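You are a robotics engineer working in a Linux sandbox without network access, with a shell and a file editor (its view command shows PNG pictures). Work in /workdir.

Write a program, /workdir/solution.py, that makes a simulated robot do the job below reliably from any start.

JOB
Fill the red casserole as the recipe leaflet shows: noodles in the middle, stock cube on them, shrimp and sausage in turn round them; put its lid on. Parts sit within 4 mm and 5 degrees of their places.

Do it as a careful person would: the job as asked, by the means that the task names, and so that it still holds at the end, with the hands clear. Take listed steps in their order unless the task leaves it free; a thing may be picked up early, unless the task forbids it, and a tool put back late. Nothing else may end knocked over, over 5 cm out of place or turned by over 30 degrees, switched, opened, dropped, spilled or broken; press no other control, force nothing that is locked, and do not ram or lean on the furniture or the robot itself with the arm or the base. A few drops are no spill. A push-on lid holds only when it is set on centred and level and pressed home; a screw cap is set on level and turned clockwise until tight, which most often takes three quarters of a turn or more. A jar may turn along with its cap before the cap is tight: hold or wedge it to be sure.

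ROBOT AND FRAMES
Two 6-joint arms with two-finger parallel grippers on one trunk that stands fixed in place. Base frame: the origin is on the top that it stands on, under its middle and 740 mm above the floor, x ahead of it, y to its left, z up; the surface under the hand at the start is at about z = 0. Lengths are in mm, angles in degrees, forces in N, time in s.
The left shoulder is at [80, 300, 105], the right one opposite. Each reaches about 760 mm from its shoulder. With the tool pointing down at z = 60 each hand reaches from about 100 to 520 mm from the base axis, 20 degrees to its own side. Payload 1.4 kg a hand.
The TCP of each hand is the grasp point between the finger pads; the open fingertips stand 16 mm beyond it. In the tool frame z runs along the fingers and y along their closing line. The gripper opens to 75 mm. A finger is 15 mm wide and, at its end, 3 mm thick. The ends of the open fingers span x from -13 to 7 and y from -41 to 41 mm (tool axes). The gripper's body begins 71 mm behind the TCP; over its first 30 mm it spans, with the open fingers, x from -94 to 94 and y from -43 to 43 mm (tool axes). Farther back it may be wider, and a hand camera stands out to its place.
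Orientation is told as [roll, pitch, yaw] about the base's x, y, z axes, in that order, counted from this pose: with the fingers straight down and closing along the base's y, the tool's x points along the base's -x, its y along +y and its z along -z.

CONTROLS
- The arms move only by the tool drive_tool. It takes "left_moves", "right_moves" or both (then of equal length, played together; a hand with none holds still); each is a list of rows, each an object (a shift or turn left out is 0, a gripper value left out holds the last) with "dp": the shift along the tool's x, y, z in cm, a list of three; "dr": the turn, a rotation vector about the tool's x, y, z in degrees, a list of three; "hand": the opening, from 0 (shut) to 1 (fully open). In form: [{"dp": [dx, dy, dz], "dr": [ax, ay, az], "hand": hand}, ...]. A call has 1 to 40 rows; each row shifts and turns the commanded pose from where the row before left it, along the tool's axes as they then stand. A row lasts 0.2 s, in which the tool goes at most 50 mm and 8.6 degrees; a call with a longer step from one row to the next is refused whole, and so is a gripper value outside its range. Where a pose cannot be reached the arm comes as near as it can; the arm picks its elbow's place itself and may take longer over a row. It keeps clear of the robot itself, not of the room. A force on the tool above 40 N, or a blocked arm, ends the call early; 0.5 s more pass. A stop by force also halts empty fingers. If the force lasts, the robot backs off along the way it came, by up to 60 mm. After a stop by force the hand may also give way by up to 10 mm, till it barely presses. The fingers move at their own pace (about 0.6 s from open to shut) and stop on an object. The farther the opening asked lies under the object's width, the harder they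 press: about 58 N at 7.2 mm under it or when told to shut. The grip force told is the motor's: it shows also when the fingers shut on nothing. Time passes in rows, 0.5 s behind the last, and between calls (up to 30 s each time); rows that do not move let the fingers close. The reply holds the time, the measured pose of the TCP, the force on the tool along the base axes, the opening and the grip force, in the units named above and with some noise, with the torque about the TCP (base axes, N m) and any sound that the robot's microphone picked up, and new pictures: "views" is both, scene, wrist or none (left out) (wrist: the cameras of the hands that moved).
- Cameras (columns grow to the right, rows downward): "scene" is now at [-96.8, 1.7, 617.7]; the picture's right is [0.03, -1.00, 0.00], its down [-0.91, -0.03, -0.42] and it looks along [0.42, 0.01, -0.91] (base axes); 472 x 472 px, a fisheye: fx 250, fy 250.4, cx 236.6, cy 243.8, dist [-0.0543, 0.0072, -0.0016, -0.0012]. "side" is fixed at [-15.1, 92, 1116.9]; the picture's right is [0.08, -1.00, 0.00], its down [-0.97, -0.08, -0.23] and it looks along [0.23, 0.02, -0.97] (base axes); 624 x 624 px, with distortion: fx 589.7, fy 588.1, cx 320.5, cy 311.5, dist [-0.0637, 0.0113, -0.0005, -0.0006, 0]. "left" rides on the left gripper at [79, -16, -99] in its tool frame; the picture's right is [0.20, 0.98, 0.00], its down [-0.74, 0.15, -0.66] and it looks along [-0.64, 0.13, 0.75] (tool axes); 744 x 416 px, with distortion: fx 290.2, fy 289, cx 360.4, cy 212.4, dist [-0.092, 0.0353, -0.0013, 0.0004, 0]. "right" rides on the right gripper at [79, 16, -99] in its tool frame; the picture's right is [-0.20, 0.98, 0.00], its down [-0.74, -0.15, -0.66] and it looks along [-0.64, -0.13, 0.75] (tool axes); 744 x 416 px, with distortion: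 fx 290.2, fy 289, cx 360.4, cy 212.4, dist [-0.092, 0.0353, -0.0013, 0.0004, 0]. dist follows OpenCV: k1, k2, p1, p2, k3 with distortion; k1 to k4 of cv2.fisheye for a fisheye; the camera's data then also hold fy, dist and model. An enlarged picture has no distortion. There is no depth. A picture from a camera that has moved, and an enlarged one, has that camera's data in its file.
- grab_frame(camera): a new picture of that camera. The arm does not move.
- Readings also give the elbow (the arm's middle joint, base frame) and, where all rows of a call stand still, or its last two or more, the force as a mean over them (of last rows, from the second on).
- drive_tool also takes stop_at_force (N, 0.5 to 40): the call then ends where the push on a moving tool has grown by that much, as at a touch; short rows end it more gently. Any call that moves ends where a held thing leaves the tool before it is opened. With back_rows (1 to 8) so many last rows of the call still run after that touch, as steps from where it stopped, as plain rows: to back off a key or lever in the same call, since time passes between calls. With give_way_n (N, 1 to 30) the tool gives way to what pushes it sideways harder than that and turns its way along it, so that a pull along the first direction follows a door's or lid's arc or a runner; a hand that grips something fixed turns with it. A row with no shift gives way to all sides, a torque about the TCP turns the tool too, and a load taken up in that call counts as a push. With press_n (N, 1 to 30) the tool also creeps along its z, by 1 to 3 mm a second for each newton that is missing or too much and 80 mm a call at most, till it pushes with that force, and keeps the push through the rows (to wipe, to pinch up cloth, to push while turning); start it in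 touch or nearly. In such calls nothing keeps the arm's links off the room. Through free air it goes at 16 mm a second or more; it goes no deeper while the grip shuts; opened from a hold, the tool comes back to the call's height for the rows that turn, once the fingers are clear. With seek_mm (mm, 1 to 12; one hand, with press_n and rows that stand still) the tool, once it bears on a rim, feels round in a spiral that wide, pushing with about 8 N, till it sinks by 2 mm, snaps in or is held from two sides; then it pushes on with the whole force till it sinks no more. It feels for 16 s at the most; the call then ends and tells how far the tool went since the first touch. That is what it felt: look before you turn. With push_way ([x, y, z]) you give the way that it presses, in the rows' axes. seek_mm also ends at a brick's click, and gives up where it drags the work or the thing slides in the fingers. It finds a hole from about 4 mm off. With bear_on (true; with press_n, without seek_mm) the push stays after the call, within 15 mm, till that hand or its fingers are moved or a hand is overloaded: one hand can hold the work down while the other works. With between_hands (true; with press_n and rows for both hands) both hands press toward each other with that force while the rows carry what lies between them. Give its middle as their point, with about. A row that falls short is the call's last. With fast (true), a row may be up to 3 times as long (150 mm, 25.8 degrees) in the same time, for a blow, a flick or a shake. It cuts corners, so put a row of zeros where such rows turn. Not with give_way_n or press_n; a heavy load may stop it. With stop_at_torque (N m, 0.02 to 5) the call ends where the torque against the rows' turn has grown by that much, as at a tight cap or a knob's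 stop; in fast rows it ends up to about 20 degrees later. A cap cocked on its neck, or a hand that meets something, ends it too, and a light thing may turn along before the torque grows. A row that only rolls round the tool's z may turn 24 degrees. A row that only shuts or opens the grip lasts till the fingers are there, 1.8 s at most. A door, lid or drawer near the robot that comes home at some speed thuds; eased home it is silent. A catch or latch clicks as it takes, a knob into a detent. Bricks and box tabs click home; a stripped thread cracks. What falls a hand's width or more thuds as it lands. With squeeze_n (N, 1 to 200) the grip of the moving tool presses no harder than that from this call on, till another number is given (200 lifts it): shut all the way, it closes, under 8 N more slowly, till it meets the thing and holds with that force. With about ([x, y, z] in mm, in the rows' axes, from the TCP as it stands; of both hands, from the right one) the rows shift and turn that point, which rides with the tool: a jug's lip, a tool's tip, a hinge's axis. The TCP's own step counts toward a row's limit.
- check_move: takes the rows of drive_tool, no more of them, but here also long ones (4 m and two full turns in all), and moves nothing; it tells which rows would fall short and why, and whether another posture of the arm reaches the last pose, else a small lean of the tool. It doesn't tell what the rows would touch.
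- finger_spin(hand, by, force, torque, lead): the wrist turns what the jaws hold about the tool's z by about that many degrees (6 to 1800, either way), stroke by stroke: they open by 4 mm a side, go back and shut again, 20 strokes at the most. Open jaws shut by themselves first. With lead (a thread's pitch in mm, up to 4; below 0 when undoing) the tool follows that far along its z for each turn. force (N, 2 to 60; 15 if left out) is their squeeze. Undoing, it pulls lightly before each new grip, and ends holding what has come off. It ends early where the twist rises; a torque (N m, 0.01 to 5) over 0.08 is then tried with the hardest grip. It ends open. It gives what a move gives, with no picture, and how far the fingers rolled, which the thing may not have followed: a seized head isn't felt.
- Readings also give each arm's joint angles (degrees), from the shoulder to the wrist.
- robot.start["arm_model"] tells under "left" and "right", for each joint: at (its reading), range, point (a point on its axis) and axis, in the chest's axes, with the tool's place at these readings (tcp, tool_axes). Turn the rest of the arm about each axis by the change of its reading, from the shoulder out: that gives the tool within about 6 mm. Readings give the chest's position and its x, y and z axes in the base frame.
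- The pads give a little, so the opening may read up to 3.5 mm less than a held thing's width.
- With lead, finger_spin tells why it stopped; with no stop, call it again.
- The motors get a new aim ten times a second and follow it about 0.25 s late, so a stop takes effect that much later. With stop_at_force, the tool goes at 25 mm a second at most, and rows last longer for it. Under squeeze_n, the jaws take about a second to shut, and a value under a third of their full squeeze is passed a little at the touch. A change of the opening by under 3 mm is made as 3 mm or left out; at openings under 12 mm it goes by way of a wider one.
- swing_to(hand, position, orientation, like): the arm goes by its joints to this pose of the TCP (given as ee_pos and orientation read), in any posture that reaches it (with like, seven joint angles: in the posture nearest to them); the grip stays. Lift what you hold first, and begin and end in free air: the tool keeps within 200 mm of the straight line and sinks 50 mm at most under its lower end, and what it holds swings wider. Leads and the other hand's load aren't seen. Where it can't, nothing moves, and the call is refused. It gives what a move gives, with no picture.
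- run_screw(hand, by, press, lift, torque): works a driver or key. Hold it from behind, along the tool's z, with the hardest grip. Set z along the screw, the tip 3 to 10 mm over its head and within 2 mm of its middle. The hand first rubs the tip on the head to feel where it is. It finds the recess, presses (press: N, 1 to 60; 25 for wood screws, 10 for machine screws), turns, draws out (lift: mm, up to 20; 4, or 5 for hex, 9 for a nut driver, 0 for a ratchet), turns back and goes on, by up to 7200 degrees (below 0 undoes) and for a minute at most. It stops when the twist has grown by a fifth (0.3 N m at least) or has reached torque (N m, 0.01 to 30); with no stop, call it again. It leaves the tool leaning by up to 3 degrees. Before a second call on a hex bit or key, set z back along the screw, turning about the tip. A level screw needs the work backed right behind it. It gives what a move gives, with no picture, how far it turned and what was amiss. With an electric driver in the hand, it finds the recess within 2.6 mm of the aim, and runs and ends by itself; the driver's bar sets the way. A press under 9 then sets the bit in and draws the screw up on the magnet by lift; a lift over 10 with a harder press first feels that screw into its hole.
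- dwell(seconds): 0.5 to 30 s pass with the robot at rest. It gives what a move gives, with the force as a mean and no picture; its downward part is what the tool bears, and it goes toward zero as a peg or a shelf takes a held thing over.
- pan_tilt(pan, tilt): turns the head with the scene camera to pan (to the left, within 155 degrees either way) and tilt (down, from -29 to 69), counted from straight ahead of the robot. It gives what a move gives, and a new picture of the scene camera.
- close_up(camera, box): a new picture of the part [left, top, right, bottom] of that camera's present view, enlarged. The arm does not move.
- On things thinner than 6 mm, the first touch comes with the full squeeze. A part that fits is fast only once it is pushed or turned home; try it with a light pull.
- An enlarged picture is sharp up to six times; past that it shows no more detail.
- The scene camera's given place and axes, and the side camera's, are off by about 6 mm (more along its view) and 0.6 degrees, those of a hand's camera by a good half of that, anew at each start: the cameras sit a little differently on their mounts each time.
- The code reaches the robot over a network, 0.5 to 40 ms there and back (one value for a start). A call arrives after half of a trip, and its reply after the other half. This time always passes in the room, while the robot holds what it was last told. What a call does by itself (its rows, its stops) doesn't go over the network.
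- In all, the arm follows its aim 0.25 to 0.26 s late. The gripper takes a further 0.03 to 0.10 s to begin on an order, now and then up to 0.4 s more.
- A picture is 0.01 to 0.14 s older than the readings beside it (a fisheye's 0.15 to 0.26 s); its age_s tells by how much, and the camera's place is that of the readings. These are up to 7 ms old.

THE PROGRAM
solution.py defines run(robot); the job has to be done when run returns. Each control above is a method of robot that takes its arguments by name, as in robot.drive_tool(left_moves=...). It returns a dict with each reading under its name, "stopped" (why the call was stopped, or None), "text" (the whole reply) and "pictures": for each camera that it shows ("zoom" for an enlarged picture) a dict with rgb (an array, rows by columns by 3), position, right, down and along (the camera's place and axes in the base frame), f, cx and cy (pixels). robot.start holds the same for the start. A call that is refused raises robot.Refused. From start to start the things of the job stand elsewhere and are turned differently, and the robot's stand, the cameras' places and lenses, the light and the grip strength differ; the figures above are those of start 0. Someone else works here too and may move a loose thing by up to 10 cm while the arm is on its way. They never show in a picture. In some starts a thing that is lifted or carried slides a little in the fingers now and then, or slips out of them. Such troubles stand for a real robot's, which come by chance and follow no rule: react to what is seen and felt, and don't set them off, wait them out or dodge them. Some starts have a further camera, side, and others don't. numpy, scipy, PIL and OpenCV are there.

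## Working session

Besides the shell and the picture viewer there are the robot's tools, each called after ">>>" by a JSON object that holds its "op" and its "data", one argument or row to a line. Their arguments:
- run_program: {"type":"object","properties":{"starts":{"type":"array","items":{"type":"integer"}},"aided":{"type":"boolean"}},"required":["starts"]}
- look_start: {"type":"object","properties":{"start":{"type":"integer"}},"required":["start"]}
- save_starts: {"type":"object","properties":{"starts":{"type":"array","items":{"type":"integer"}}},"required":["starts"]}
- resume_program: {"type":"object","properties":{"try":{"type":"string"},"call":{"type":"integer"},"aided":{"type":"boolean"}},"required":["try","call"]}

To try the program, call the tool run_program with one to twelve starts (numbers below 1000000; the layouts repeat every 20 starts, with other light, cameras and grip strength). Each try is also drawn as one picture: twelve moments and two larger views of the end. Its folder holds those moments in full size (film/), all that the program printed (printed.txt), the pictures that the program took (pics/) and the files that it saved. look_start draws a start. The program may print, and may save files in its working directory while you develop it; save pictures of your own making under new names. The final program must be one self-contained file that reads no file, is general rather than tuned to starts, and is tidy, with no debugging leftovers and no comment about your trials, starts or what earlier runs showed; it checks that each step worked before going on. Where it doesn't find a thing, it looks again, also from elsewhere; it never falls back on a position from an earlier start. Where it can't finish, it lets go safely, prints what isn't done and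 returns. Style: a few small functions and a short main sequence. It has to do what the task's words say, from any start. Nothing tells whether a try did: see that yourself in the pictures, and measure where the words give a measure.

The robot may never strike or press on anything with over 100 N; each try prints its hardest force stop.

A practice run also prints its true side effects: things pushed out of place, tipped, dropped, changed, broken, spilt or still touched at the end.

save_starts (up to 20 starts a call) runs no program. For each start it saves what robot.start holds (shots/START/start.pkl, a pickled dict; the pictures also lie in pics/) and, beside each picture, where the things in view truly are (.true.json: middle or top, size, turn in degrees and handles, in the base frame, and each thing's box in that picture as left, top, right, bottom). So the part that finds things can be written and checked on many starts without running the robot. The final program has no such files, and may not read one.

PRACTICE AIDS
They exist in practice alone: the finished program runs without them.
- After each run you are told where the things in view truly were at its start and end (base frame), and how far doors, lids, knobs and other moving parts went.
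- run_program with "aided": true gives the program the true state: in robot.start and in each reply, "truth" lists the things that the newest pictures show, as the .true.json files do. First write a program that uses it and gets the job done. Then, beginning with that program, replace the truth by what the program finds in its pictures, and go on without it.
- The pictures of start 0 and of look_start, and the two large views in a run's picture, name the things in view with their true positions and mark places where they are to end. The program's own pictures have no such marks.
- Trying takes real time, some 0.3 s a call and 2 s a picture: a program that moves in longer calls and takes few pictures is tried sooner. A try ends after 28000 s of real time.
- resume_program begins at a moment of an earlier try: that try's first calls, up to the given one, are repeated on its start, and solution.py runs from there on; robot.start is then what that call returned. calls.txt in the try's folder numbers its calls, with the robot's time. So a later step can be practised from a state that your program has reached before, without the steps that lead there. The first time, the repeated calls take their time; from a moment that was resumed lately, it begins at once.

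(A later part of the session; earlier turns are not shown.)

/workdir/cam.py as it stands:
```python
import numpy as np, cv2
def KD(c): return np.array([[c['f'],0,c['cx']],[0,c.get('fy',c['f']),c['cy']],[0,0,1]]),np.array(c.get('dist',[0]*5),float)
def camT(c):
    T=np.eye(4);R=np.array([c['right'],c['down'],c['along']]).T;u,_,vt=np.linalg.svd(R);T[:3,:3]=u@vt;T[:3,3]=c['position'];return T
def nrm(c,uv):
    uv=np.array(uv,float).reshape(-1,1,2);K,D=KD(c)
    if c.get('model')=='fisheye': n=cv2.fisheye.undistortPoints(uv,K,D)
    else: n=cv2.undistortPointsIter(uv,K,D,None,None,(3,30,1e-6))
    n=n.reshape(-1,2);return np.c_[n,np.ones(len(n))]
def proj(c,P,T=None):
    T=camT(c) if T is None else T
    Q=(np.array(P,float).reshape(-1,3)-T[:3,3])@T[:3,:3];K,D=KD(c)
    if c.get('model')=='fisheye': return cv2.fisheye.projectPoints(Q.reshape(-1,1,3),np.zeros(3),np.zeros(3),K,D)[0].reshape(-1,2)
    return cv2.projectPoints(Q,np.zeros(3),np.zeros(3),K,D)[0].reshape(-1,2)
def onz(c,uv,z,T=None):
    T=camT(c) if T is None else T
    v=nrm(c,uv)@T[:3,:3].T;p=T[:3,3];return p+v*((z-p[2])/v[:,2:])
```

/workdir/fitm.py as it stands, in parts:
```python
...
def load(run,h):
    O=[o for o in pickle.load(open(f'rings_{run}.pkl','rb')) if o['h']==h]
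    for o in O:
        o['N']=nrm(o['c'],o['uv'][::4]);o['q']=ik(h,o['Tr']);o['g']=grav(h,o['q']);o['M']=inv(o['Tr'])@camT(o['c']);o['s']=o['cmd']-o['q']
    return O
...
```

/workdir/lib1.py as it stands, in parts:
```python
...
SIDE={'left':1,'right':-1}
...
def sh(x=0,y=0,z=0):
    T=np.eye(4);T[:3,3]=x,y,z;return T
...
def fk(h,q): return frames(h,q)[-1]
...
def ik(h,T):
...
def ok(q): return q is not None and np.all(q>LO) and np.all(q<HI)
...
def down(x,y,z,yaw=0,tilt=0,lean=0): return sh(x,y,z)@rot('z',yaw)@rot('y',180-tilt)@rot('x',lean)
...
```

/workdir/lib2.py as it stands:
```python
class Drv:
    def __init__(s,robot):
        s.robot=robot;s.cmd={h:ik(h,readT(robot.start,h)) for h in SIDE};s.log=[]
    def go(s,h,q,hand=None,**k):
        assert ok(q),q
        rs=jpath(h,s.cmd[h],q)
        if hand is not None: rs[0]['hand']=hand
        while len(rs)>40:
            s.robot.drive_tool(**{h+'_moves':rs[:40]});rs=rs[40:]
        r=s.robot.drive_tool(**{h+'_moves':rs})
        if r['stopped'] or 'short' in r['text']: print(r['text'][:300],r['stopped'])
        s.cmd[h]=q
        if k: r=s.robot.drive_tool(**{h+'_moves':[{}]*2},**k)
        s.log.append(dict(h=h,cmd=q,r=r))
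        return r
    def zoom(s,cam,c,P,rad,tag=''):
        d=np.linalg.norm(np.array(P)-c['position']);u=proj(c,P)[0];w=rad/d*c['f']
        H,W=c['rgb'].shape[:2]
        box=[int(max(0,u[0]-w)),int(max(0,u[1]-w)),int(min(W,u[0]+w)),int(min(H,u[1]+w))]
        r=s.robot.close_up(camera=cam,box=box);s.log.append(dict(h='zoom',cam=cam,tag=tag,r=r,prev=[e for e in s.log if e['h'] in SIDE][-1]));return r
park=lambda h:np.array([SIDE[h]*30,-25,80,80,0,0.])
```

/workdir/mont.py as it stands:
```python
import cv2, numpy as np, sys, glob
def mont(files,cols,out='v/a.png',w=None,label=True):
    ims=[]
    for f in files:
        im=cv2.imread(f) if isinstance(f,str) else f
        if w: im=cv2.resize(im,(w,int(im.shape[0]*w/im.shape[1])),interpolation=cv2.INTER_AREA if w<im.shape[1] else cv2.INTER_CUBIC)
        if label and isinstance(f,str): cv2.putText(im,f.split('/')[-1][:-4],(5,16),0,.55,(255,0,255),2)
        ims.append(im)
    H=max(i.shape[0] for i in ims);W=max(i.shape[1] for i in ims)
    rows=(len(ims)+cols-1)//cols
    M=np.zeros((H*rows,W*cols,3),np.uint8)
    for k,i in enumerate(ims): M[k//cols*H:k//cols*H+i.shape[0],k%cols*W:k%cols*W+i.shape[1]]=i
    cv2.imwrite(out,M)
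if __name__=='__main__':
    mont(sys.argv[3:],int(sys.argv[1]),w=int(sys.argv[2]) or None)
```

>>> {"op": "run_program", "data": {
  "starts": [30,31,32,33,34,35,36,37,38,39],
  "aided": true
}}

```text
start 30: the program ran to its end; ended at 10 s after 12 calls; force stops 0; side effects: none; picture: runs/009_start30/film.png
truly, at the start (base frame, mm): red casserole middle [297.0, 0.0, 34.0], turned -87.0 degrees; boiled shrimp middle [190.0, -168.0, 16.0], turned 112.0 degrees; smoked sausage chunk middle [397.0, -286.0, 23.0], turned 1.0 degrees; boiled shrimp middle [211.0, -247.0, 16.0], turned 12.0 degrees; smoked sausage chunk middle [298.0, -262.0, 23.0], turned 91.0 degrees; boiled shrimp middle [271.0, -182.0, 16.0], turned 92.0 degrees; smoked sausage chunk middle [468.0, -300.0, 23.0], turned 76.0 degrees; boiled shrimp middle [609.0, -235.0, 7.0], turned -172.0 degrees; smoked sausage chunk middle [340.0, -313.0, 23.0], turned 3.0 degrees; half noodle block middle [352.0, -206.0, 21.0], turned -1.0 degrees; half noodle block middle [434.0, -204.0, 21.0], turned 5.0 degrees; stock cube middle [592.0, -340.0, 10.0], turned -80.0 degrees; casserole lid middle [301.0, 262.0, 29.0], turned 3.0 degrees; white prep board middle [325.0, -242.0, 5.0], turned -88.0 degrees; green pepper square middle [327.0, -404.0, 11.0], turned -90.0 degrees; three-armed spreader middle [419.0, -435.0, 14.0], turned -90.0 degrees
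truly, at the end (base frame, mm): red casserole middle [297.0, 0.0, 34.0], turned -87.0 degrees; boiled shrimp middle [190.0, -168.0, 16.0], turned 112.0 degrees; smoked sausage chunk middle [397.0, -286.0, 23.0], turned 1.0 degrees; boiled shrimp middle [211.0, -247.0, 16.0], turned 12.0 degrees; smoked sausage chunk middle [298.0, -262.0, 23.0], turned 91.0 degrees; boiled shrimp middle [271.0, -182.0, 16.0], turned 92.0 degrees; smoked sausage chunk middle [468.0, -300.0, 23.0], turned 76.0 degrees; boiled shrimp middle [609.0, -235.0, 7.0], turned -172.0 degrees; smoked sausage chunk middle [340.0, -313.0, 23.0], turned 3.0 degrees; half noodle block middle [352.0, -206.0, 21.0], turned -1.0 degrees; half noodle block middle [434.0, -204.0, 21.0], turned 5.0 degrees; casserole lid middle [301.0, 262.0, 29.0], turned 3.0 degrees; pepper jar middle [281.0, 425.0, 40.0], turned -65.0 degrees; cayenne jar middle [201.0, 425.0, 40.0], turned -90.0 degrees; paprika jar middle [281.0, 500.0, 40.0], turned -115.0 degrees; garlic jar middle [201.0, 500.0, 40.0], turned -90.0 degrees

start 31: the program ran to its end; ended at 10 s after 12 calls; force stops 0; side effects: none; picture: runs/009_start31/film.png
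truly, at the start (base frame, mm): red casserole middle [377.0, 105.0, 34.0], turned -91.0 degrees; boiled shrimp middle [212.0, -54.0, 11.0], turned 118.0 degrees; smoked sausage chunk middle [267.0, -195.0, 23.0], turned 178.0 degrees; boiled shrimp middle [262.0, -145.0, 16.0], turned 10.0 degrees; smoked sausage chunk middle [255.0, -265.0, 19.0], turned -86.0 degrees; boiled shrimp middle [324.0, -81.0, 16.0], turned 90.0 degrees; smoked sausage chunk middle [434.0, -214.0, 23.0], turned -161.0 degrees; boiled shrimp middle [577.0, -165.0, 7.0], turned -89.0 degrees; smoked sausage chunk middle [329.0, -151.0, 23.0], turned -179.0 degrees; half noodle block middle [404.0, -108.0, 21.0], turned -3.0 degrees; half noodle block middle [486.0, -108.0, 21.0], turned 3.0 degrees; stock cube middle [569.0, -229.0, 10.0], turned 78.0 degrees; casserole lid middle [413.0, 361.0, 29.0], turned -88.0 degrees; green pepper square middle [377.0, -304.0, 11.0], turned -90.0 degrees; small wooden board middle [376.0, -335.0, 3.0], turned -90.0 degrees; three-armed spreader middle [469.0, -335.0, 14.0], turned -90.0 degrees
truly, at the end (base frame, mm): red casserole middle [377.0, 105.0, 34.0], turned -91.0 degrees; boiled shrimp middle [212.0, -54.0, 11.0], turned 118.0 degrees; smoked sausage chunk middle [267.0, -195.0, 23.0], turned 178.0 degrees; boiled shrimp middle [262.0, -145.0, 16.0], turned 10.0 degrees; smoked sausage chunk middle [255.0, -265.0, 19.0], turned -86.0 degrees; boiled shrimp middle [324.0, -81.0, 16.0], turned 90.0 degrees; smoked sausage chunk middle [434.0, -214.0, 23.0], turned -161.0 degrees; boiled shrimp middle [577.0, -165.0, 7.0], turned -89.0 degrees; smoked sausage chunk middle [329.0, -151.0, 23.0], turned -179.0 degrees; half noodle block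 middle [404.0, -108.0, 21.0], turned -3.0 degrees; half noodle block middle [486.0, -108.0, 21.0], turned 3.0 degrees; stock cube middle [569.0, -229.0, 10.0], turned 78.0 degrees; casserole lid middle [413.0, 361.0, 29.0], turned -88.0 degrees; sausage round middle [253.0, -366.0, 17.0], turned -90.0 degrees; cayenne jar middle [251.0, 525.0, 40.0], turned -90.0 degrees; sausage round middle [253.0, -304.0, 17.0], turned -99.0 degrees

start 32: the program ran to its end; ended at 10 s after 12 calls; force stops 0; side effects: none; picture: runs/009_start32/film.png
truly, at the start (base frame, mm): red casserole middle [354.0, 193.0, 34.0], turned -89.0 degrees; boiled shrimp middle [267.0, 17.0, 16.0], turned -70.0 degrees; smoked sausage chunk middle [212.0, -114.0, 18.0], turned -11.0 degrees; boiled shrimp middle [262.0, -45.0, 16.0], turned 10.0 degrees; smoked sausage chunk middle [324.0, -115.0, 23.0], turned -40.0 degrees; boiled shrimp middle [324.0, 19.0, 16.0], turned 90.0 degrees; smoked sausage chunk middle [411.0, -114.0, 23.0], turned 173.0 degrees; boiled shrimp middle [346.0, -55.0, 16.0], turned -100.0 degrees; smoked sausage chunk middle [520.0, -92.0, 23.0], turned 173.0 degrees; half noodle block middle [404.0, -8.0, 21.0], turned -3.0 degrees; half noodle block middle [497.0, 13.0, 21.0], turned -168.0 degrees; stock cube middle [600.0, -104.0, 10.0], turned -61.0 degrees; casserole lid middle [352.0, 459.0, 29.0], turned -87.0 degrees; green pepper square middle [377.0, -266.0, 11.0], turned -81.0 degrees; steel skewer middle [483.0, -357.0, 70.0], turned -90.0 degrees; small wooden board middle [376.0, -235.0, 3.0], turned -90.0 degrees
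truly, at the end (base frame, mm): red casserole middle [354.0, 193.0, 34.0], turned -89.0 degrees; boiled shrimp middle [267.0, 17.0, 16.0], turned -70.0 degrees; smoked sausage chunk middle [212.0, -114.0, 18.0], turned -11.0 degrees; boiled shrimp middle [262.0, -45.0, 16.0], turned 10.0 degrees; smoked sausage chunk middle [324.0, -115.0, 23.0], turned -40.0 degrees; boiled shrimp middle [324.0, 19.0, 16.0], turned 90.0 degrees; smoked sausage chunk middle [411.0, -114.0, 23.0], turned 173.0 degrees; boiled shrimp middle [346.0, -55.0, 16.0], turned -100.0 degrees; smoked sausage chunk middle [520.0, -92.0, 23.0], turned 173.0 degrees; half noodle block middle [404.0, -8.0, 21.0], turned -3.0 degrees; half noodle block middle [497.0, 13.0, 21.0], turned -168.0 degrees; stock cube middle [600.0, -104.0, 10.0], turned -61.0 degrees; casserole lid middle [352.0, 459.0, 29.0], turned -87.0 degrees; skewer stand middle [331.0, -400.0, 78.0], turned -90.0 degrees; sausage round middle [253.0, -266.0, 17.0], turned -90.0 degrees; curled shrimp middle [256.0, -535.0, 13.0], turned -99.0 degrees

start 33: the program ran to its end; ended at 11 s after 12 calls; force stops 0; side effects: none; picture: runs/009_start33/film.png
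truly, at the start (base frame, mm): red casserole middle [330.0, 189.0, 34.0], turned -90.0 degrees; boiled shrimp middle [178.0, 38.0, 16.0], turned -91.0 degrees; smoked sausage chunk middle [558.0, -57.0, 14.0], turned -95.0 degrees; boiled shrimp middle [212.0, -45.0, 16.0], turned 10.0 degrees; smoked sausage chunk middle [333.0, -126.0, 23.0], turned -85.0 degrees; boiled shrimp middle [274.0, 19.0, 16.0], turned 90.0 degrees; smoked sausage chunk middle [191.0, -113.0, 23.0], turned 53.0 degrees; boiled shrimp middle [276.0, -56.0, 16.0], turned 170.0 degrees; smoked sausage chunk middle [406.0, -115.0, 23.0], turned 60.0 degrees; half noodle block middle [354.0, -8.0, 21.0], turned -3.0 degrees; half noodle block middle [436.0, -8.0, 21.0], turned 3.0 degrees; stock cube middle [510.0, -90.0, 10.0], turned 52.0 degrees; casserole lid middle [368.0, 450.0, 29.0], turned -90.0 degrees; steel skewer middle [433.0, -357.0, 70.0], turned -90.0 degrees; three-armed spreader middle [419.0, -235.0, 14.0], turned -90.0 degrees; steel skewer middle [432.0, -402.0, 70.0], turned -90.0 degrees
truly, at the end (base frame, mm): red casserole middle [330.0, 189.0, 34.0], turned -90.0 degrees; boiled shrimp middle [178.0, 38.0, 16.0], turned -91.0 degrees; smoked sausage chunk middle [558.0, -57.0, 14.0], turned -95.0 degrees; boiled shrimp middle [212.0, -45.0, 16.0], turned 10.0 degrees; smoked sausage chunk middle [333.0, -126.0, 23.0], turned -85.0 degrees; boiled shrimp middle [274.0, 19.0, 16.0], turned 90.0 degrees; smoked sausage chunk middle [191.0, -113.0, 23.0], turned 53.0 degrees; boiled shrimp middle [276.0, -56.0, 16.0], turned 170.0 degrees; smoked sausage chunk middle [406.0, -115.0, 23.0], turned 60.0 degrees; half noodle block middle [354.0, -8.0, 21.0],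 turned -3.0 degrees; half noodle block middle [436.0, -8.0, 21.0], turned 3.0 degrees; stock cube middle [510.0, -90.0, 10.0], turned 52.0 degrees; casserole lid middle [368.0, 450.0, 29.0], turned -90.0 degrees; skewer stand middle [281.0, -400.0, 78.0], turned -90.0 degrees; steel skewer middle [432.0, -402.0, 70.0], turned -90.0 degrees; steel skewer middle [433.0, -357.0, 70.0], turned -90.0 degrees

start 34: the program ran to its end; ended at 10 s after 12 calls; force stops 0; side effects: none; picture: runs/009_start34/film.png
truly, at the start (base frame, mm): red casserole middle [298.0, 47.0, 34.0], turned -93.0 degrees; boiled shrimp middle [165.0, -205.0, 11.0], turned 83.0 degrees; smoked sausage chunk middle [161.0, -289.0, 18.0], turned 154.0 degrees; boiled shrimp middle [525.0, -275.0, 7.0], turned 177.0 degrees; smoked sausage chunk middle [258.0, -275.0, 23.0], turned 10.0 degrees; boiled shrimp middle [274.0, -131.0, 16.0], turned 90.0 degrees; smoked sausage chunk middle [340.0, -265.0, 23.0], turned 10.0 degrees; boiled shrimp middle [282.0, -196.0, 16.0], turned -127.0 degrees; smoked sausage chunk middle [406.0, -265.0, 23.0], turned 60.0 degrees; half noodle block middle [354.0, -158.0, 21.0], turned -3.0 degrees; half noodle block middle [436.0, -158.0, 21.0], turned 3.0 degrees; stock cube middle [561.0, -211.0, 10.0], turned 48.0 degrees; casserole lid middle [341.0, 298.0, 29.0], turned -89.0 degrees; three-armed spreader middle [419.0, -385.0, 14.0], turned -90.0 degrees; green pepper square middle [327.0, -354.0, 11.0], turned -90.0 degrees; small wooden board middle [326.0, -385.0, 3.0], turned -90.0 degrees
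truly, at the end (base frame, mm): red casserole middle [298.0, 47.0, 34.0], turned -93.0 degrees; boiled shrimp middle [165.0, -205.0, 11.0], turned 83.0 degrees; smoked sausage chunk middle [161.0, -289.0, 18.0], turned 154.0 degrees; boiled shrimp middle [525.0, -275.0, 7.0], turned 177.0 degrees; smoked sausage chunk middle [258.0, -275.0, 23.0], turned 10.0 degrees; boiled shrimp middle [274.0, -131.0, 16.0], turned 90.0 degrees; smoked sausage chunk middle [340.0, -265.0, 23.0], turned 10.0 degrees; boiled shrimp middle [282.0, -196.0, 16.0], turned -127.0 degrees; smoked sausage chunk middle [406.0, -265.0, 23.0], turned 60.0 degrees; half noodle block middle [354.0, -158.0, 21.0], turned -3.0 degrees; half noodle block middle [436.0, -158.0, 21.0], turned 3.0 degrees; stock cube middle [561.0, -211.0, 10.0], turned 48.0 degrees; casserole lid middle [341.0, 298.0, 29.0], turned -89.0 degrees; pepper jar middle [281.0, 475.0, 40.0], turned -65.0 degrees; cayenne jar middle [201.0, 475.0, 40.0], turned -90.0 degrees; sausage round middle [203.0, -416.0, 17.0], turned -90.0 degrees

start 35: the program ran to its end; ended at 10 s after 12 calls; force stops 0; side effects: none; picture: runs/009_start35/film.png
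truly, at the start (base frame, mm): red casserole middle [321.0, 100.0, 34.0], turned -90.0 degrees; boiled shrimp middle [176.0, -56.0, 16.0], turned 13.0 degrees; smoked sausage chunk middle [198.0, -222.0, 23.0], turned -87.0 degrees; boiled shrimp middle [270.0, -235.0, 16.0], turned 15.0 degrees; smoked sausage chunk middle [569.0, -176.0, 14.0], turned 178.0 degrees; boiled shrimp middle [255.0, -84.0, 16.0], turned 93.0 degrees; smoked sausage chunk middle [547.0, -227.0, 14.0], turned -174.0 degrees; boiled shrimp middle [262.0, -159.0, 16.0], turned 173.0 degrees; smoked sausage chunk middle [395.0, -210.0, 23.0], turned 63.0 degrees; half noodle block middle [332.0, -117.0, 21.0], turned -180.0 degrees; half noodle block middle [419.0, -101.0, 21.0], turned 6.0 degrees; stock cube middle [337.0, -204.0, 19.0], turned -78.0 degrees; casserole lid middle [327.0, 359.0, 29.0], turned -94.0 degrees; three-armed spreader middle [419.0, -335.0, 14.0], turned -90.0 degrees; green pepper square middle [327.0, -304.0, 11.0], turned -90.0 degrees; small wooden board middle [326.0, -335.0, 3.0], turned -90.0 degrees
truly, at the end (base frame, mm): red casserole middle [321.0, 100.0, 34.0], turned -90.0 degrees; boiled shrimp middle [176.0, -56.0, 16.0], turned 13.0 degrees; smoked sausage chunk middle [198.0, -222.0, 23.0], turned -87.0 degrees; boiled shrimp middle [270.0, -235.0, 16.0], turned 15.0 degrees; smoked sausage chunk middle [569.0, -176.0, 14.0], turned 178.0 degrees; boiled shrimp middle [255.0, -84.0, 16.0], turned 93.0 degrees; smoked sausage chunk middle [547.0, -227.0, 14.0], turned -174.0 degrees; boiled shrimp middle [262.0, -159.0, 16.0], turned 173.0 degrees; smoked sausage chunk middle [395.0, -210.0, 23.0], turned 63.0 degrees; half noodle block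 middle [332.0, -117.0, 21.0], turned -180.0 degrees; half noodle block middle [419.0, -101.0, 21.0], turned 6.0 degrees; stock cube middle [337.0, -204.0, 19.0], turned -78.0 degrees; casserole lid middle [327.0, 359.0, 29.0], turned -94.0 degrees; sausage round middle [203.0, -366.0, 17.0], turned -90.0 degrees; pepper jar middle [281.0, 525.0, 40.0], turned -65.0 degrees; green pepper square middle [265.0, -366.0, 11.0], turned -99.0 degrees

start 36: the program ran to its end; ended at 10 s after 12 calls; force stops 0; side effects: none; picture: runs/009_start36/film.png
truly, at the start (base frame, mm): red casserole middle [330.0, 146.0, 34.0], turned -90.0 degrees; boiled shrimp middle [220.0, -12.0, 14.0], turned 163.0 degrees; smoked sausage chunk middle [212.0, -179.0, 18.0], turned 70.0 degrees; boiled shrimp middle [262.0, -95.0, 16.0], turned 10.0 degrees; smoked sausage chunk middle [324.0, -165.0, 23.0], turned -40.0 degrees; boiled shrimp middle [324.0, -31.0, 16.0], turned 90.0 degrees; smoked sausage chunk middle [397.0, -192.0, 23.0], turned 124.0 degrees; boiled shrimp middle [326.0, -106.0, 16.0], turned 170.0 degrees; smoked sausage chunk middle [528.0, -204.0, 18.0], turned 42.0 degrees; half noodle block middle [404.0, -58.0, 21.0], turned -3.0 degrees; half noodle block middle [502.0, -66.0, 21.0], turned -172.0 degrees; stock cube middle [575.0, -124.0, 10.0], turned -138.0 degrees; casserole lid middle [402.0, 411.0, 29.0], turned -88.0 degrees; green pepper square middle [377.0, -316.0, 11.0], turned -81.0 degrees; green pepper square middle [377.0, -254.0, 11.0], turned -90.0 degrees; small wooden board middle [376.0, -285.0, 3.0], turned -90.0 degrees
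truly, at the end (base frame, mm): red casserole middle [330.0, 146.0, 34.0], turned -90.0 degrees; boiled shrimp middle [220.0, -12.0, 14.0], turned 163.0 degrees; smoked sausage chunk middle [212.0, -179.0, 18.0], turned 70.0 degrees; boiled shrimp middle [262.0, -95.0, 16.0], turned 10.0 degrees; smoked sausage chunk middle [324.0, -165.0, 23.0], turned -40.0 degrees; boiled shrimp middle [324.0, -31.0, 16.0], turned 90.0 degrees; smoked sausage chunk middle [397.0, -192.0, 23.0], turned 124.0 degrees; boiled shrimp middle [326.0, -106.0, 16.0], turned 170.0 degrees; smoked sausage chunk middle [528.0, -204.0, 18.0], turned 42.0 degrees; half noodle block middle [404.0, -58.0, 21.0], turned -3.0 degrees; half noodle block middle [502.0, -66.0, 21.0], turned -172.0 degrees; stock cube middle [575.0, -124.0, 10.0], turned -138.0 degrees; casserole lid middle [402.0, 411.0, 29.0], turned -88.0 degrees; cayenne jar middle [251.0, 575.0, 40.0], turned -90.0 degrees; sausage round middle [253.0, -316.0, 17.0], turned -90.0 degrees; pepper jar middle [331.0, 575.0, 40.0], turned -65.0 degrees

start 37: the program ran to its end; ended at 10 s after 12 calls; force stops 0; side effects: none; picture: runs/009_start37/film.png
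truly, at the start (base frame, mm): red casserole middle [354.0, 153.0, 34.0], turned -90.0 degrees; boiled shrimp middle [231.0, -14.0, 16.0], turned -136.0 degrees; smoked sausage chunk middle [248.0, -214.0, 19.0], turned 24.0 degrees; boiled shrimp middle [262.0, -95.0, 16.0], turned 10.0 degrees; smoked sausage chunk middle [574.0, -131.0, 14.0], turned -87.0 degrees; boiled shrimp middle [324.0, -31.0, 16.0], turned 90.0 degrees; smoked sausage chunk middle [454.0, -178.0, 23.0], turned -43.0 degrees; boiled shrimp middle [326.0, -106.0, 16.0], turned 170.0 degrees; smoked sausage chunk middle [650.0, -168.0, 14.0], turned 77.0 degrees; half noodle block middle [404.0, -58.0, 21.0], turned -3.0 degrees; half noodle block middle [486.0, -58.0, 21.0], turned 3.0 degrees; stock cube middle [591.0, -184.0, 10.0], turned 31.0 degrees; casserole lid middle [351.0, 407.0, 29.0], turned -85.0 degrees; green pepper square middle [377.0, -316.0, 11.0], turned -81.0 degrees; green pepper square middle [377.0, -254.0, 11.0], turned -90.0 degrees; small wooden board middle [376.0, -285.0, 3.0], turned -90.0 degrees
truly, at the end (base frame, mm): red casserole middle [354.0, 153.0, 34.0], turned -90.0 degrees; boiled shrimp middle [231.0, -14.0, 16.0], turned -136.0 degrees; smoked sausage chunk middle [248.0, -214.0, 19.0], turned 24.0 degrees; boiled shrimp middle [262.0, -95.0, 16.0], turned 10.0 degrees; smoked sausage chunk middle [574.0, -131.0, 14.0], turned -87.0 degrees; boiled shrimp middle [324.0, -31.0, 16.0], turned 90.0 degrees; smoked sausage chunk middle [454.0, -178.0, 23.0], turned -43.0 degrees; boiled shrimp middle [326.0, -106.0, 16.0], turned 170.0 degrees; smoked sausage chunk middle [650.0, -168.0, 14.0], turned 77.0 degrees; half noodle block middle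 [404.0, -58.0, 21.0], turned -3.0 degrees; half noodle block middle [486.0, -58.0, 21.0], turned 3.0 degrees; stock cube middle [591.0, -184.0, 10.0], turned 31.0 degrees; casserole lid middle [351.0, 407.0, 29.0], turned -85.0 degrees; sausage round middle [253.0, -316.0, 17.0], turned -90.0 degrees; cayenne jar middle [251.0, 575.0, 40.0], turned -90.0 degrees; skewer stand middle [331.0, -450.0, 78.0], turned -90.0 degrees

start 38: the program ran to its end; ended at 10 s after 12 calls; force stops 0; side effects: none; picture: runs/009_start38/film.png
truly, at the start (base frame, mm): red casserole middle [365.0, 44.0, 34.0], turned -88.0 degrees; boiled shrimp middle [243.0, -128.0, 16.0], turned -84.0 degrees; smoked sausage chunk middle [201.0, -281.0, 17.0], turned -4.0 degrees; boiled shrimp middle [220.0, -195.0, 13.0], turned 94.0 degrees; smoked sausage chunk middle [675.0, -167.0, 14.0], turned -154.0 degrees; boiled shrimp middle [324.0, -131.0, 16.0], turned 90.0 degrees; smoked sausage chunk middle [378.0, -291.0, 23.0], turned 39.0 degrees; boiled shrimp middle [293.0, -203.0, 16.0], turned 69.0 degrees; smoked sausage chunk middle [293.0, -290.0, 23.0], turned -76.0 degrees; half noodle block middle [404.0, -158.0, 21.0], turned -3.0 degrees; half noodle block middle [486.0, -158.0, 21.0], turned 3.0 degrees; stock cube middle [424.0, -239.0, 19.0], turned 68.0 degrees; casserole lid middle [387.0, 303.0, 29.0], turned -84.0 degrees; green pepper square middle [377.0, -354.0, 11.0], turned -90.0 degrees; sausage round middle [315.0, -354.0, 17.0], turned -81.0 degrees; small wooden board middle [376.0, -385.0, 3.0], turned -90.0 degrees
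truly, at the end (base frame, mm): red casserole middle [365.0, 44.0, 34.0], turned -88.0 degrees; boiled shrimp middle [243.0, -128.0, 16.0], turned -84.0 degrees; smoked sausage chunk middle [201.0, -281.0, 17.0], turned -4.0 degrees; boiled shrimp middle [220.0, -195.0, 13.0], turned 94.0 degrees; smoked sausage chunk middle [675.0, -167.0, 14.0], turned -154.0 degrees; boiled shrimp middle [324.0, -131.0, 16.0], turned 90.0 degrees; smoked sausage chunk middle [378.0, -291.0, 23.0], turned 39.0 degrees; boiled shrimp middle [293.0, -203.0, 16.0], turned 69.0 degrees; smoked sausage chunk middle [293.0, -290.0, 23.0], turned -76.0 degrees; half noodle block middle [404.0, -158.0, 21.0], turned -3.0 degrees; half noodle block middle [486.0, -158.0, 21.0], turned 3.0 degrees; stock cube middle [424.0, -239.0, 19.0], turned 68.0 degrees; casserole lid middle [387.0, 303.0, 29.0], turned -84.0 degrees; cayenne jar middle [251.0, 475.0, 40.0], turned -90.0 degrees; pepper jar middle [331.0, 475.0, 40.0], turned -65.0 degrees; sausage round middle [253.0, -416.0, 17.0], turned -90.0 degrees

start 39: the program ran to its end; ended at 11 s after 12 calls; force stops 0; side effects: none; picture: runs/009_start39/film.png
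truly, at the start (base frame, mm): red casserole middle [271.0, 150.0, 34.0], turned -90.0 degrees; boiled shrimp middle [343.0, -153.0, 16.0], turned -83.0 degrees; smoked sausage chunk middle [141.0, -213.0, 17.0], turned 174.0 degrees; boiled shrimp middle [141.0, -91.0, 16.0], turned 10.0 degrees; smoked sausage chunk middle [213.0, -214.0, 19.0], turned -11.0 degrees; boiled shrimp middle [203.0, -28.0, 16.0], turned 90.0 degrees; smoked sausage chunk middle [477.0, -124.0, 14.0], turned 105.0 degrees; boiled shrimp middle [206.0, -103.0, 16.0], turned 170.0 degrees; smoked sausage chunk middle [388.0, -63.0, 23.0], turned -62.0 degrees; half noodle block middle [284.0, -55.0, 21.0], turned -3.0 degrees; half noodle block middle [563.0, -144.0, 12.0], turned -82.0 degrees; stock cube middle [397.0, -180.0, 19.0], turned 54.0 degrees; casserole lid middle [316.0, 398.0, 29.0], turned -90.0 degrees; three-armed spreader middle [369.0, -285.0, 14.0], turned -90.0 degrees; steel skewer middle [383.0, -407.0, 70.0], turned -90.0 degrees; green pepper square middle [277.0, -316.0, 11.0], turned -81.0 degrees
truly, at the end (base frame, mm): red casserole middle [271.0, 150.0, 34.0], turned -90.0 degrees; boiled shrimp middle [343.0, -153.0, 16.0], turned -83.0 degrees; smoked sausage chunk middle [141.0, -213.0, 17.0], turned 174.0 degrees; boiled shrimp middle [141.0, -91.0, 16.0], turned 10.0 degrees; smoked sausage chunk middle [213.0, -214.0, 19.0], turned -11.0 degrees; boiled shrimp middle [203.0, -28.0, 16.0], turned 90.0 degrees; smoked sausage chunk middle [477.0, -124.0, 14.0], turned 105.0 degrees; boiled shrimp middle [206.0, -103.0, 16.0], turned 170.0 degrees; smoked sausage chunk middle [388.0, -63.0, 23.0], turned -62.0 degrees; half noodle block middle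 [284.0, -55.0, 21.0], turned -3.0 degrees; half noodle block middle [563.0, -144.0, 12.0], turned -82.0 degrees; stock cube middle [397.0, -180.0, 19.0], turned 54.0 degrees; casserole lid middle [316.0, 398.0, 29.0], turned -90.0 degrees; steel skewer middle [383.0, -407.0, 70.0], turned -90.0 degrees; steel skewer middle [382.0, -452.0, 70.0], turned -90.0 degrees; steel skewer middle [382.0, -494.0, 70.0], turned -90.0 degrees
```

```bash
cd /workdir; cat > surv.py <<'E'
import pickle,glob,numpy as np
def survey(s):
    D=pickle.load(open(glob.glob(f'runs/00[89]_start{s}/log.pkl')[0],'rb'))
    out={e.get('tag','full'):list(e['r']['pictures'].values())[0] for e in D['log'] if e['h'] in('zoom','scene')}
    return out,D['start']['truth']
E
python3 - <<'E'
from surv import *
from mont import mont
mont([survey(s)[0]['far']['rgb'][...,::-1].copy() for s in range(20,40)],5,w=400)
E
```

```text
(no output)
```

View /workdir/v/a.png

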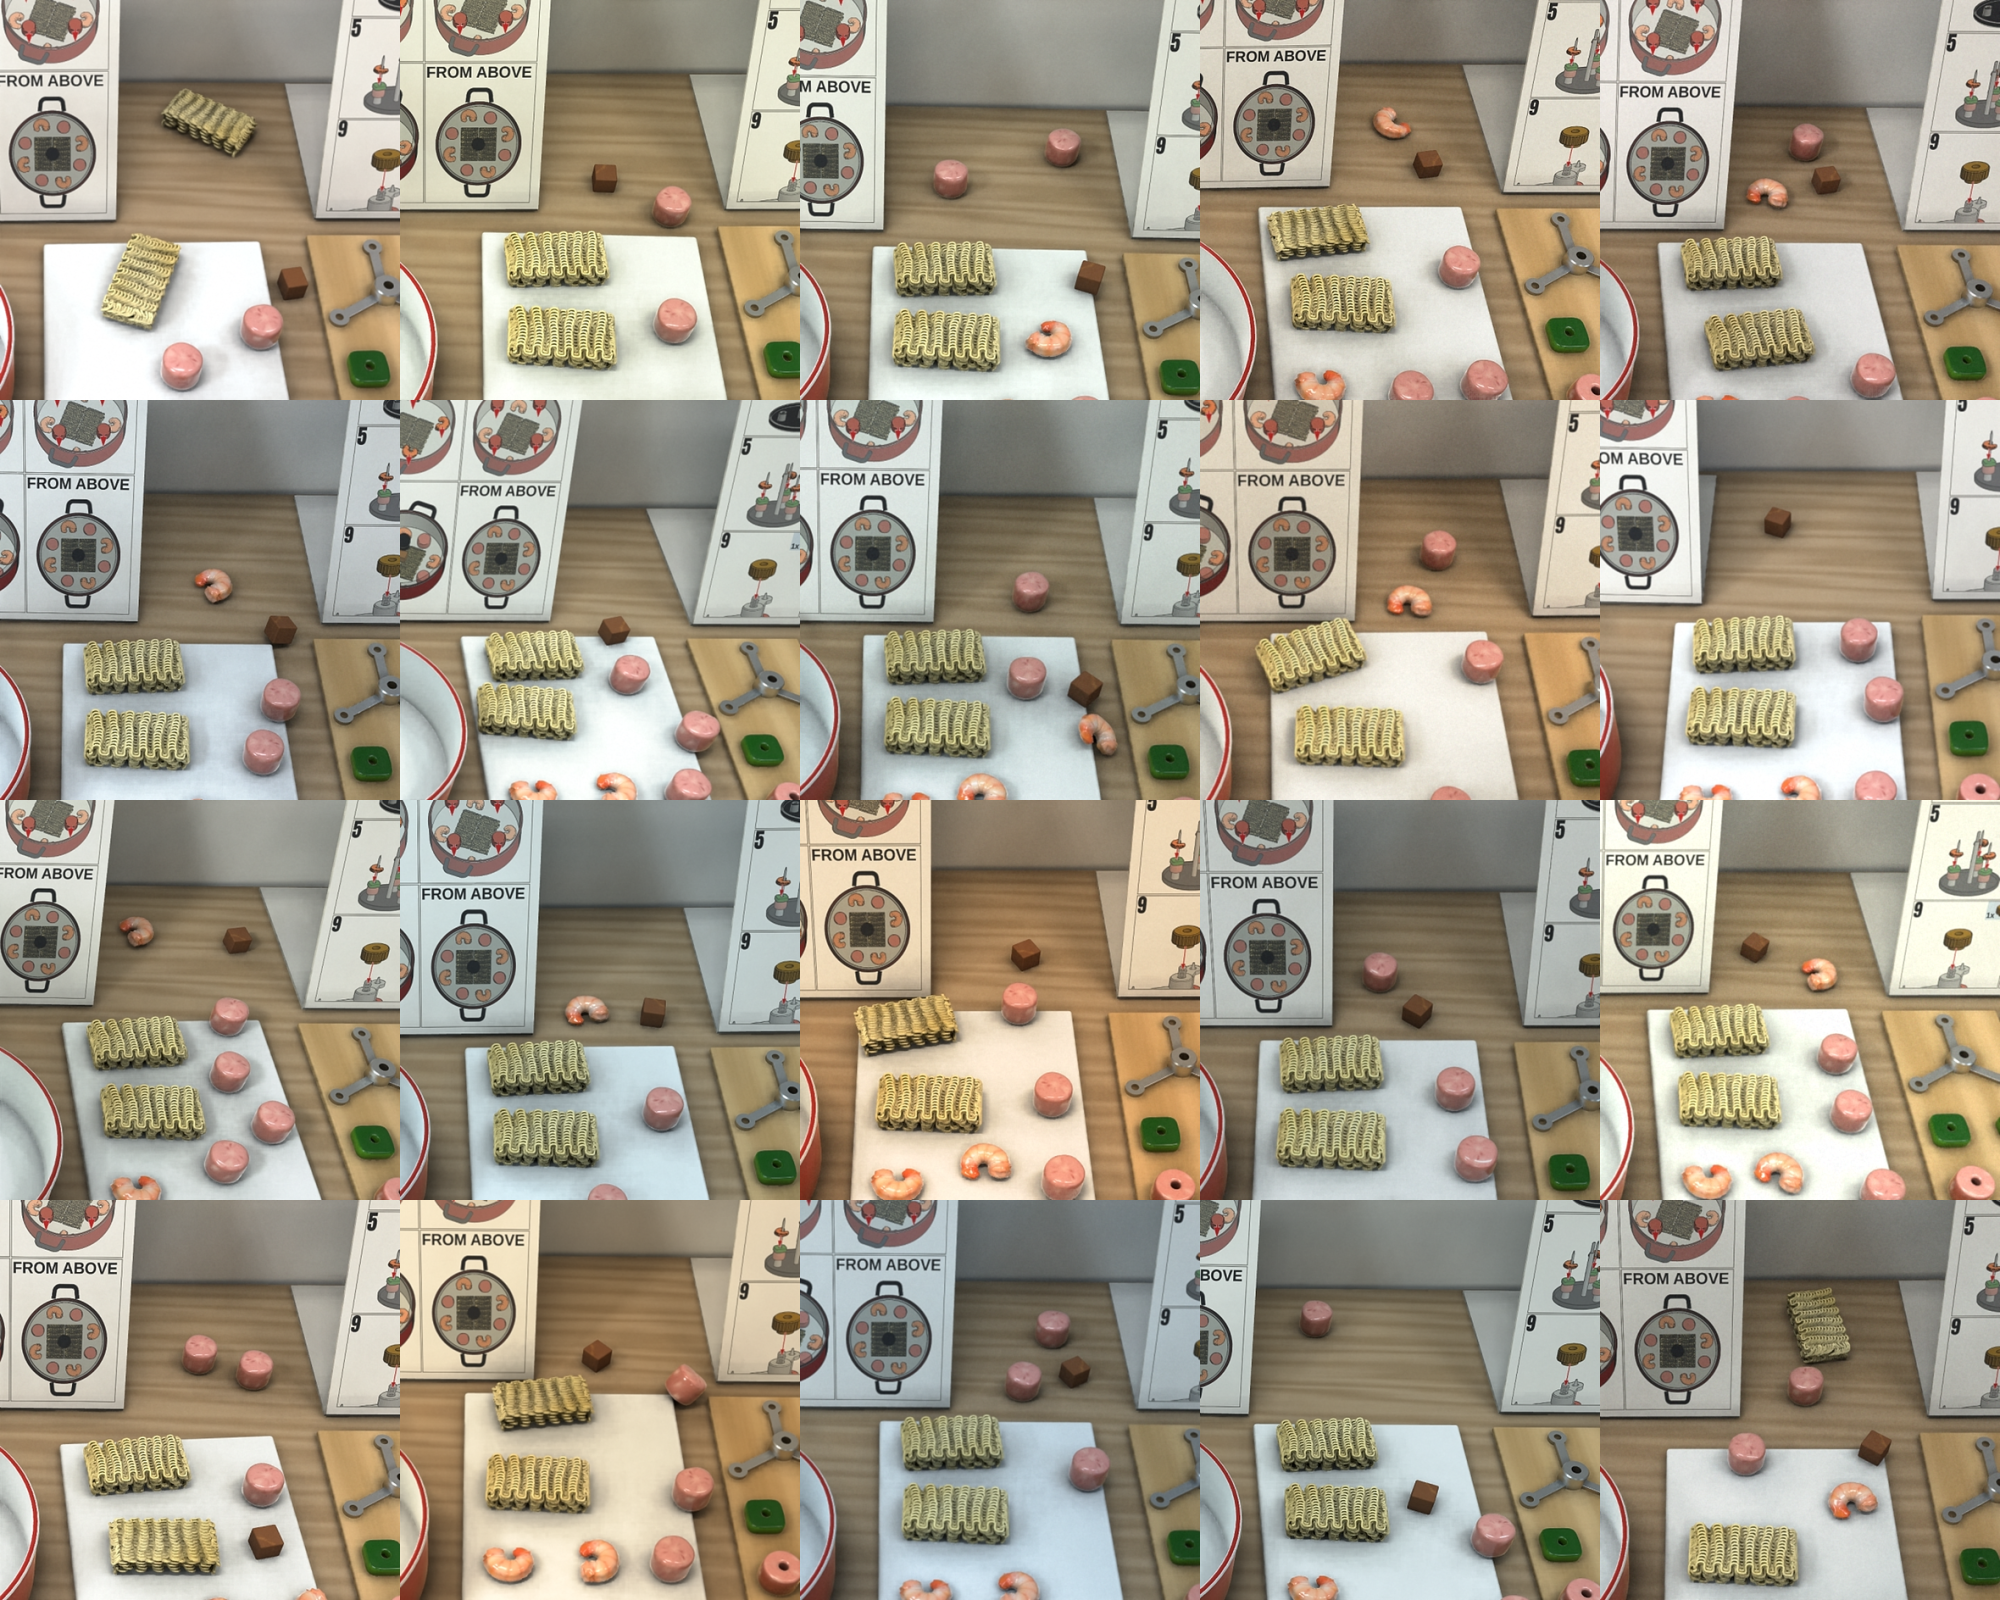

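```bash
cd /workdir
cat lib1.py cam.py lib2.py > solution.py; cat >> solution.py <<'E'
def run(robot):
    d=Drv(robot);side=robot.start['pictures']['side']
    TR=robot.start['truth']
    for a in SIDE:
        d.go(a,park(a)*[0,1,1,1,1,1]);d.go(a,park(a))
    for t in TR:
        if t['name'] in('boiled shrimp','stock cube','casserole lid') or t['tilt']>45: d.zoom('side',side,t['centre'],70,'side '+t['name'])
    def view(h,P,roll,tilt,dist,tag,rad=45):
        az=np.degrees(np.arctan2(P[1]-300*SIDE[h],P[0]-60))
        T=down(0,0,0,az+roll,tilt)
        T[:3,3]=np.array(P)-T[:3,:3]@(np.array([79,0,-99])+dist*np.array([-.42,0,.91]))
        q=ik(h,T)
        if not ok(q): print('no',tag,roll);return
        up=lambda q:ik(h,sh(z=max(0,120-fk(h,q)[2,3]))@fk(h,q))
        if not ok(up(q)): print('no up',tag,roll);return
        d.go(h,up(d.cmd[h]));d.go(h,up(q))
        r=d.go(h,q,views='wrist');d.zoom(h,r['pictures'][h],P,rad,tag)
    for roll in(-90,-30,30,90): view('left',[211,-24,16],roll,0,200,'shrimp')
    for roll in(-90,0,90): view('left',[271,150,10],roll,0,230,'pot',150)
    for roll in(-60,40): view('left',[247,407,45],roll,0,190,'lid',60)
    view('left',[363,-69,20],0,10,190,'noodle',70)
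    d.go('left',ik('left',down(300,100,130)));d.go('left',park('left'))
    for roll in(-80,0,80): view('right',[365,-204,11],roll,0,200,'cube',35)
    for roll in(-80,0,80): view('right',[273,-97,23],roll,0,200,'sausage')
    for roll in(-90,-40): view('right',[89,-162,17],roll,-10,200,'lying')
    pickle.dump(dict(log=d.log,start=robot.start),open('log.pkl','wb'))
E
```

```text
(no output)
```

>>> {"op": "run_program", "data": {
  "starts": [0],
  "aided": true
}}

```text
start 0: the program ran to its end; ended at 113 s after 98 calls; force stops 0; side effects: none; picture: runs/010_start0/film.png
truly, at the start (base frame, mm): red casserole middle [271.0, 150.0, 34.0], turned -90.0 degrees; boiled shrimp middle [155.0, -26.0, 16.0], turned -69.0 degrees; smoked sausage chunk middle [89.0, -162.0, 17.0], turned -84.0 degrees; boiled shrimp middle [121.0, -96.0, 16.0], turned 137.0 degrees; smoked sausage chunk middle [212.0, -174.0, 23.0], turned -115.0 degrees; boiled shrimp middle [211.0, -24.0, 16.0], turned 91.0 degrees; smoked sausage chunk middle [311.0, -167.0, 23.0], turned 121.0 degrees; boiled shrimp middle [215.0, -99.0, 16.0], turned 171.0 degrees; smoked sausage chunk middle [273.0, -97.0, 23.0], turned -4.0 degrees; half noodle block middle [571.0, -150.0, 12.0], turned 147.0 degrees; half noodle block middle [363.0, -69.0, 21.0], turned -111.0 degrees; stock cube middle [365.0, -204.0, 11.0], turned 9.0 degrees; casserole lid middle [247.0, 407.0, 29.0], turned 87.0 degrees; three-armed spreader middle [369.0, -285.0, 14.0], turned -90.0 degrees; steel skewer middle [383.0, -407.0, 70.0], turned -90.0 degrees; green pepper square middle [277.0, -316.0, 11.0], turned -81.0 degrees
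truly, at the end (base frame, mm): red casserole middle [271.0, 150.0, 34.0], turned -90.0 degrees; boiled shrimp middle [155.0, -26.0, 16.0], turned -69.0 degrees; smoked sausage chunk middle [89.0, -162.0, 17.0], turned -84.0 degrees; boiled shrimp middle [121.0, -96.0, 16.0], turned 137.0 degrees; smoked sausage chunk middle [212.0, -174.0, 23.0], turned -115.0 degrees; boiled shrimp middle [211.0, -24.0, 16.0], turned 91.0 degrees; smoked sausage chunk middle [311.0, -167.0, 23.0], turned 121.0 degrees; boiled shrimp middle [215.0, -99.0, 16.0], turned 171.0 degrees; smoked sausage chunk middle [273.0, -97.0, 23.0], turned -4.0 degrees; half noodle block middle [571.0, -150.0, 12.0], turned 147.0 degrees; half noodle block middle [363.0, -69.0, 21.0], turned -111.0 degrees; stock cube middle [365.0, -204.0, 11.0], turned 9.0 degrees; casserole lid middle [247.0, 407.0, 29.0], turned 87.0 degrees; sausage round middle [153.0, -254.0, 17.0], turned -99.0 degrees; sausage round middle [215.0, -254.0, 17.0], turned -81.0 degrees; sausage round middle [153.0, -316.0, 17.0], turned -90.0 degrees
no up noodle 0
```

```bash
cd /workdir; python3 - <<'E'
from ring import *
from mont import mont
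D=pickle.load(open('runs/010_start0/log.pkl','rb'));ims=[]
for e in D['log']:
    if e['h']=='zoom':
        im=e['r']['pictures']['zoom']['rgb'][...,::-1].copy()
        H,W=im.shape[:2]
        if W>H: im=im[:,(W-H)//2:(W+H)//2]
        else: im=im[160:-160,160:-160]
        ims.append(cv2.putText(cv2.resize(im,(320,320),interpolation=cv2.INTER_AREA),e['tag'],(4,14),0,.5,(255,0,255),1))
mont(ims,6)
E
```

```text
(no output)
```

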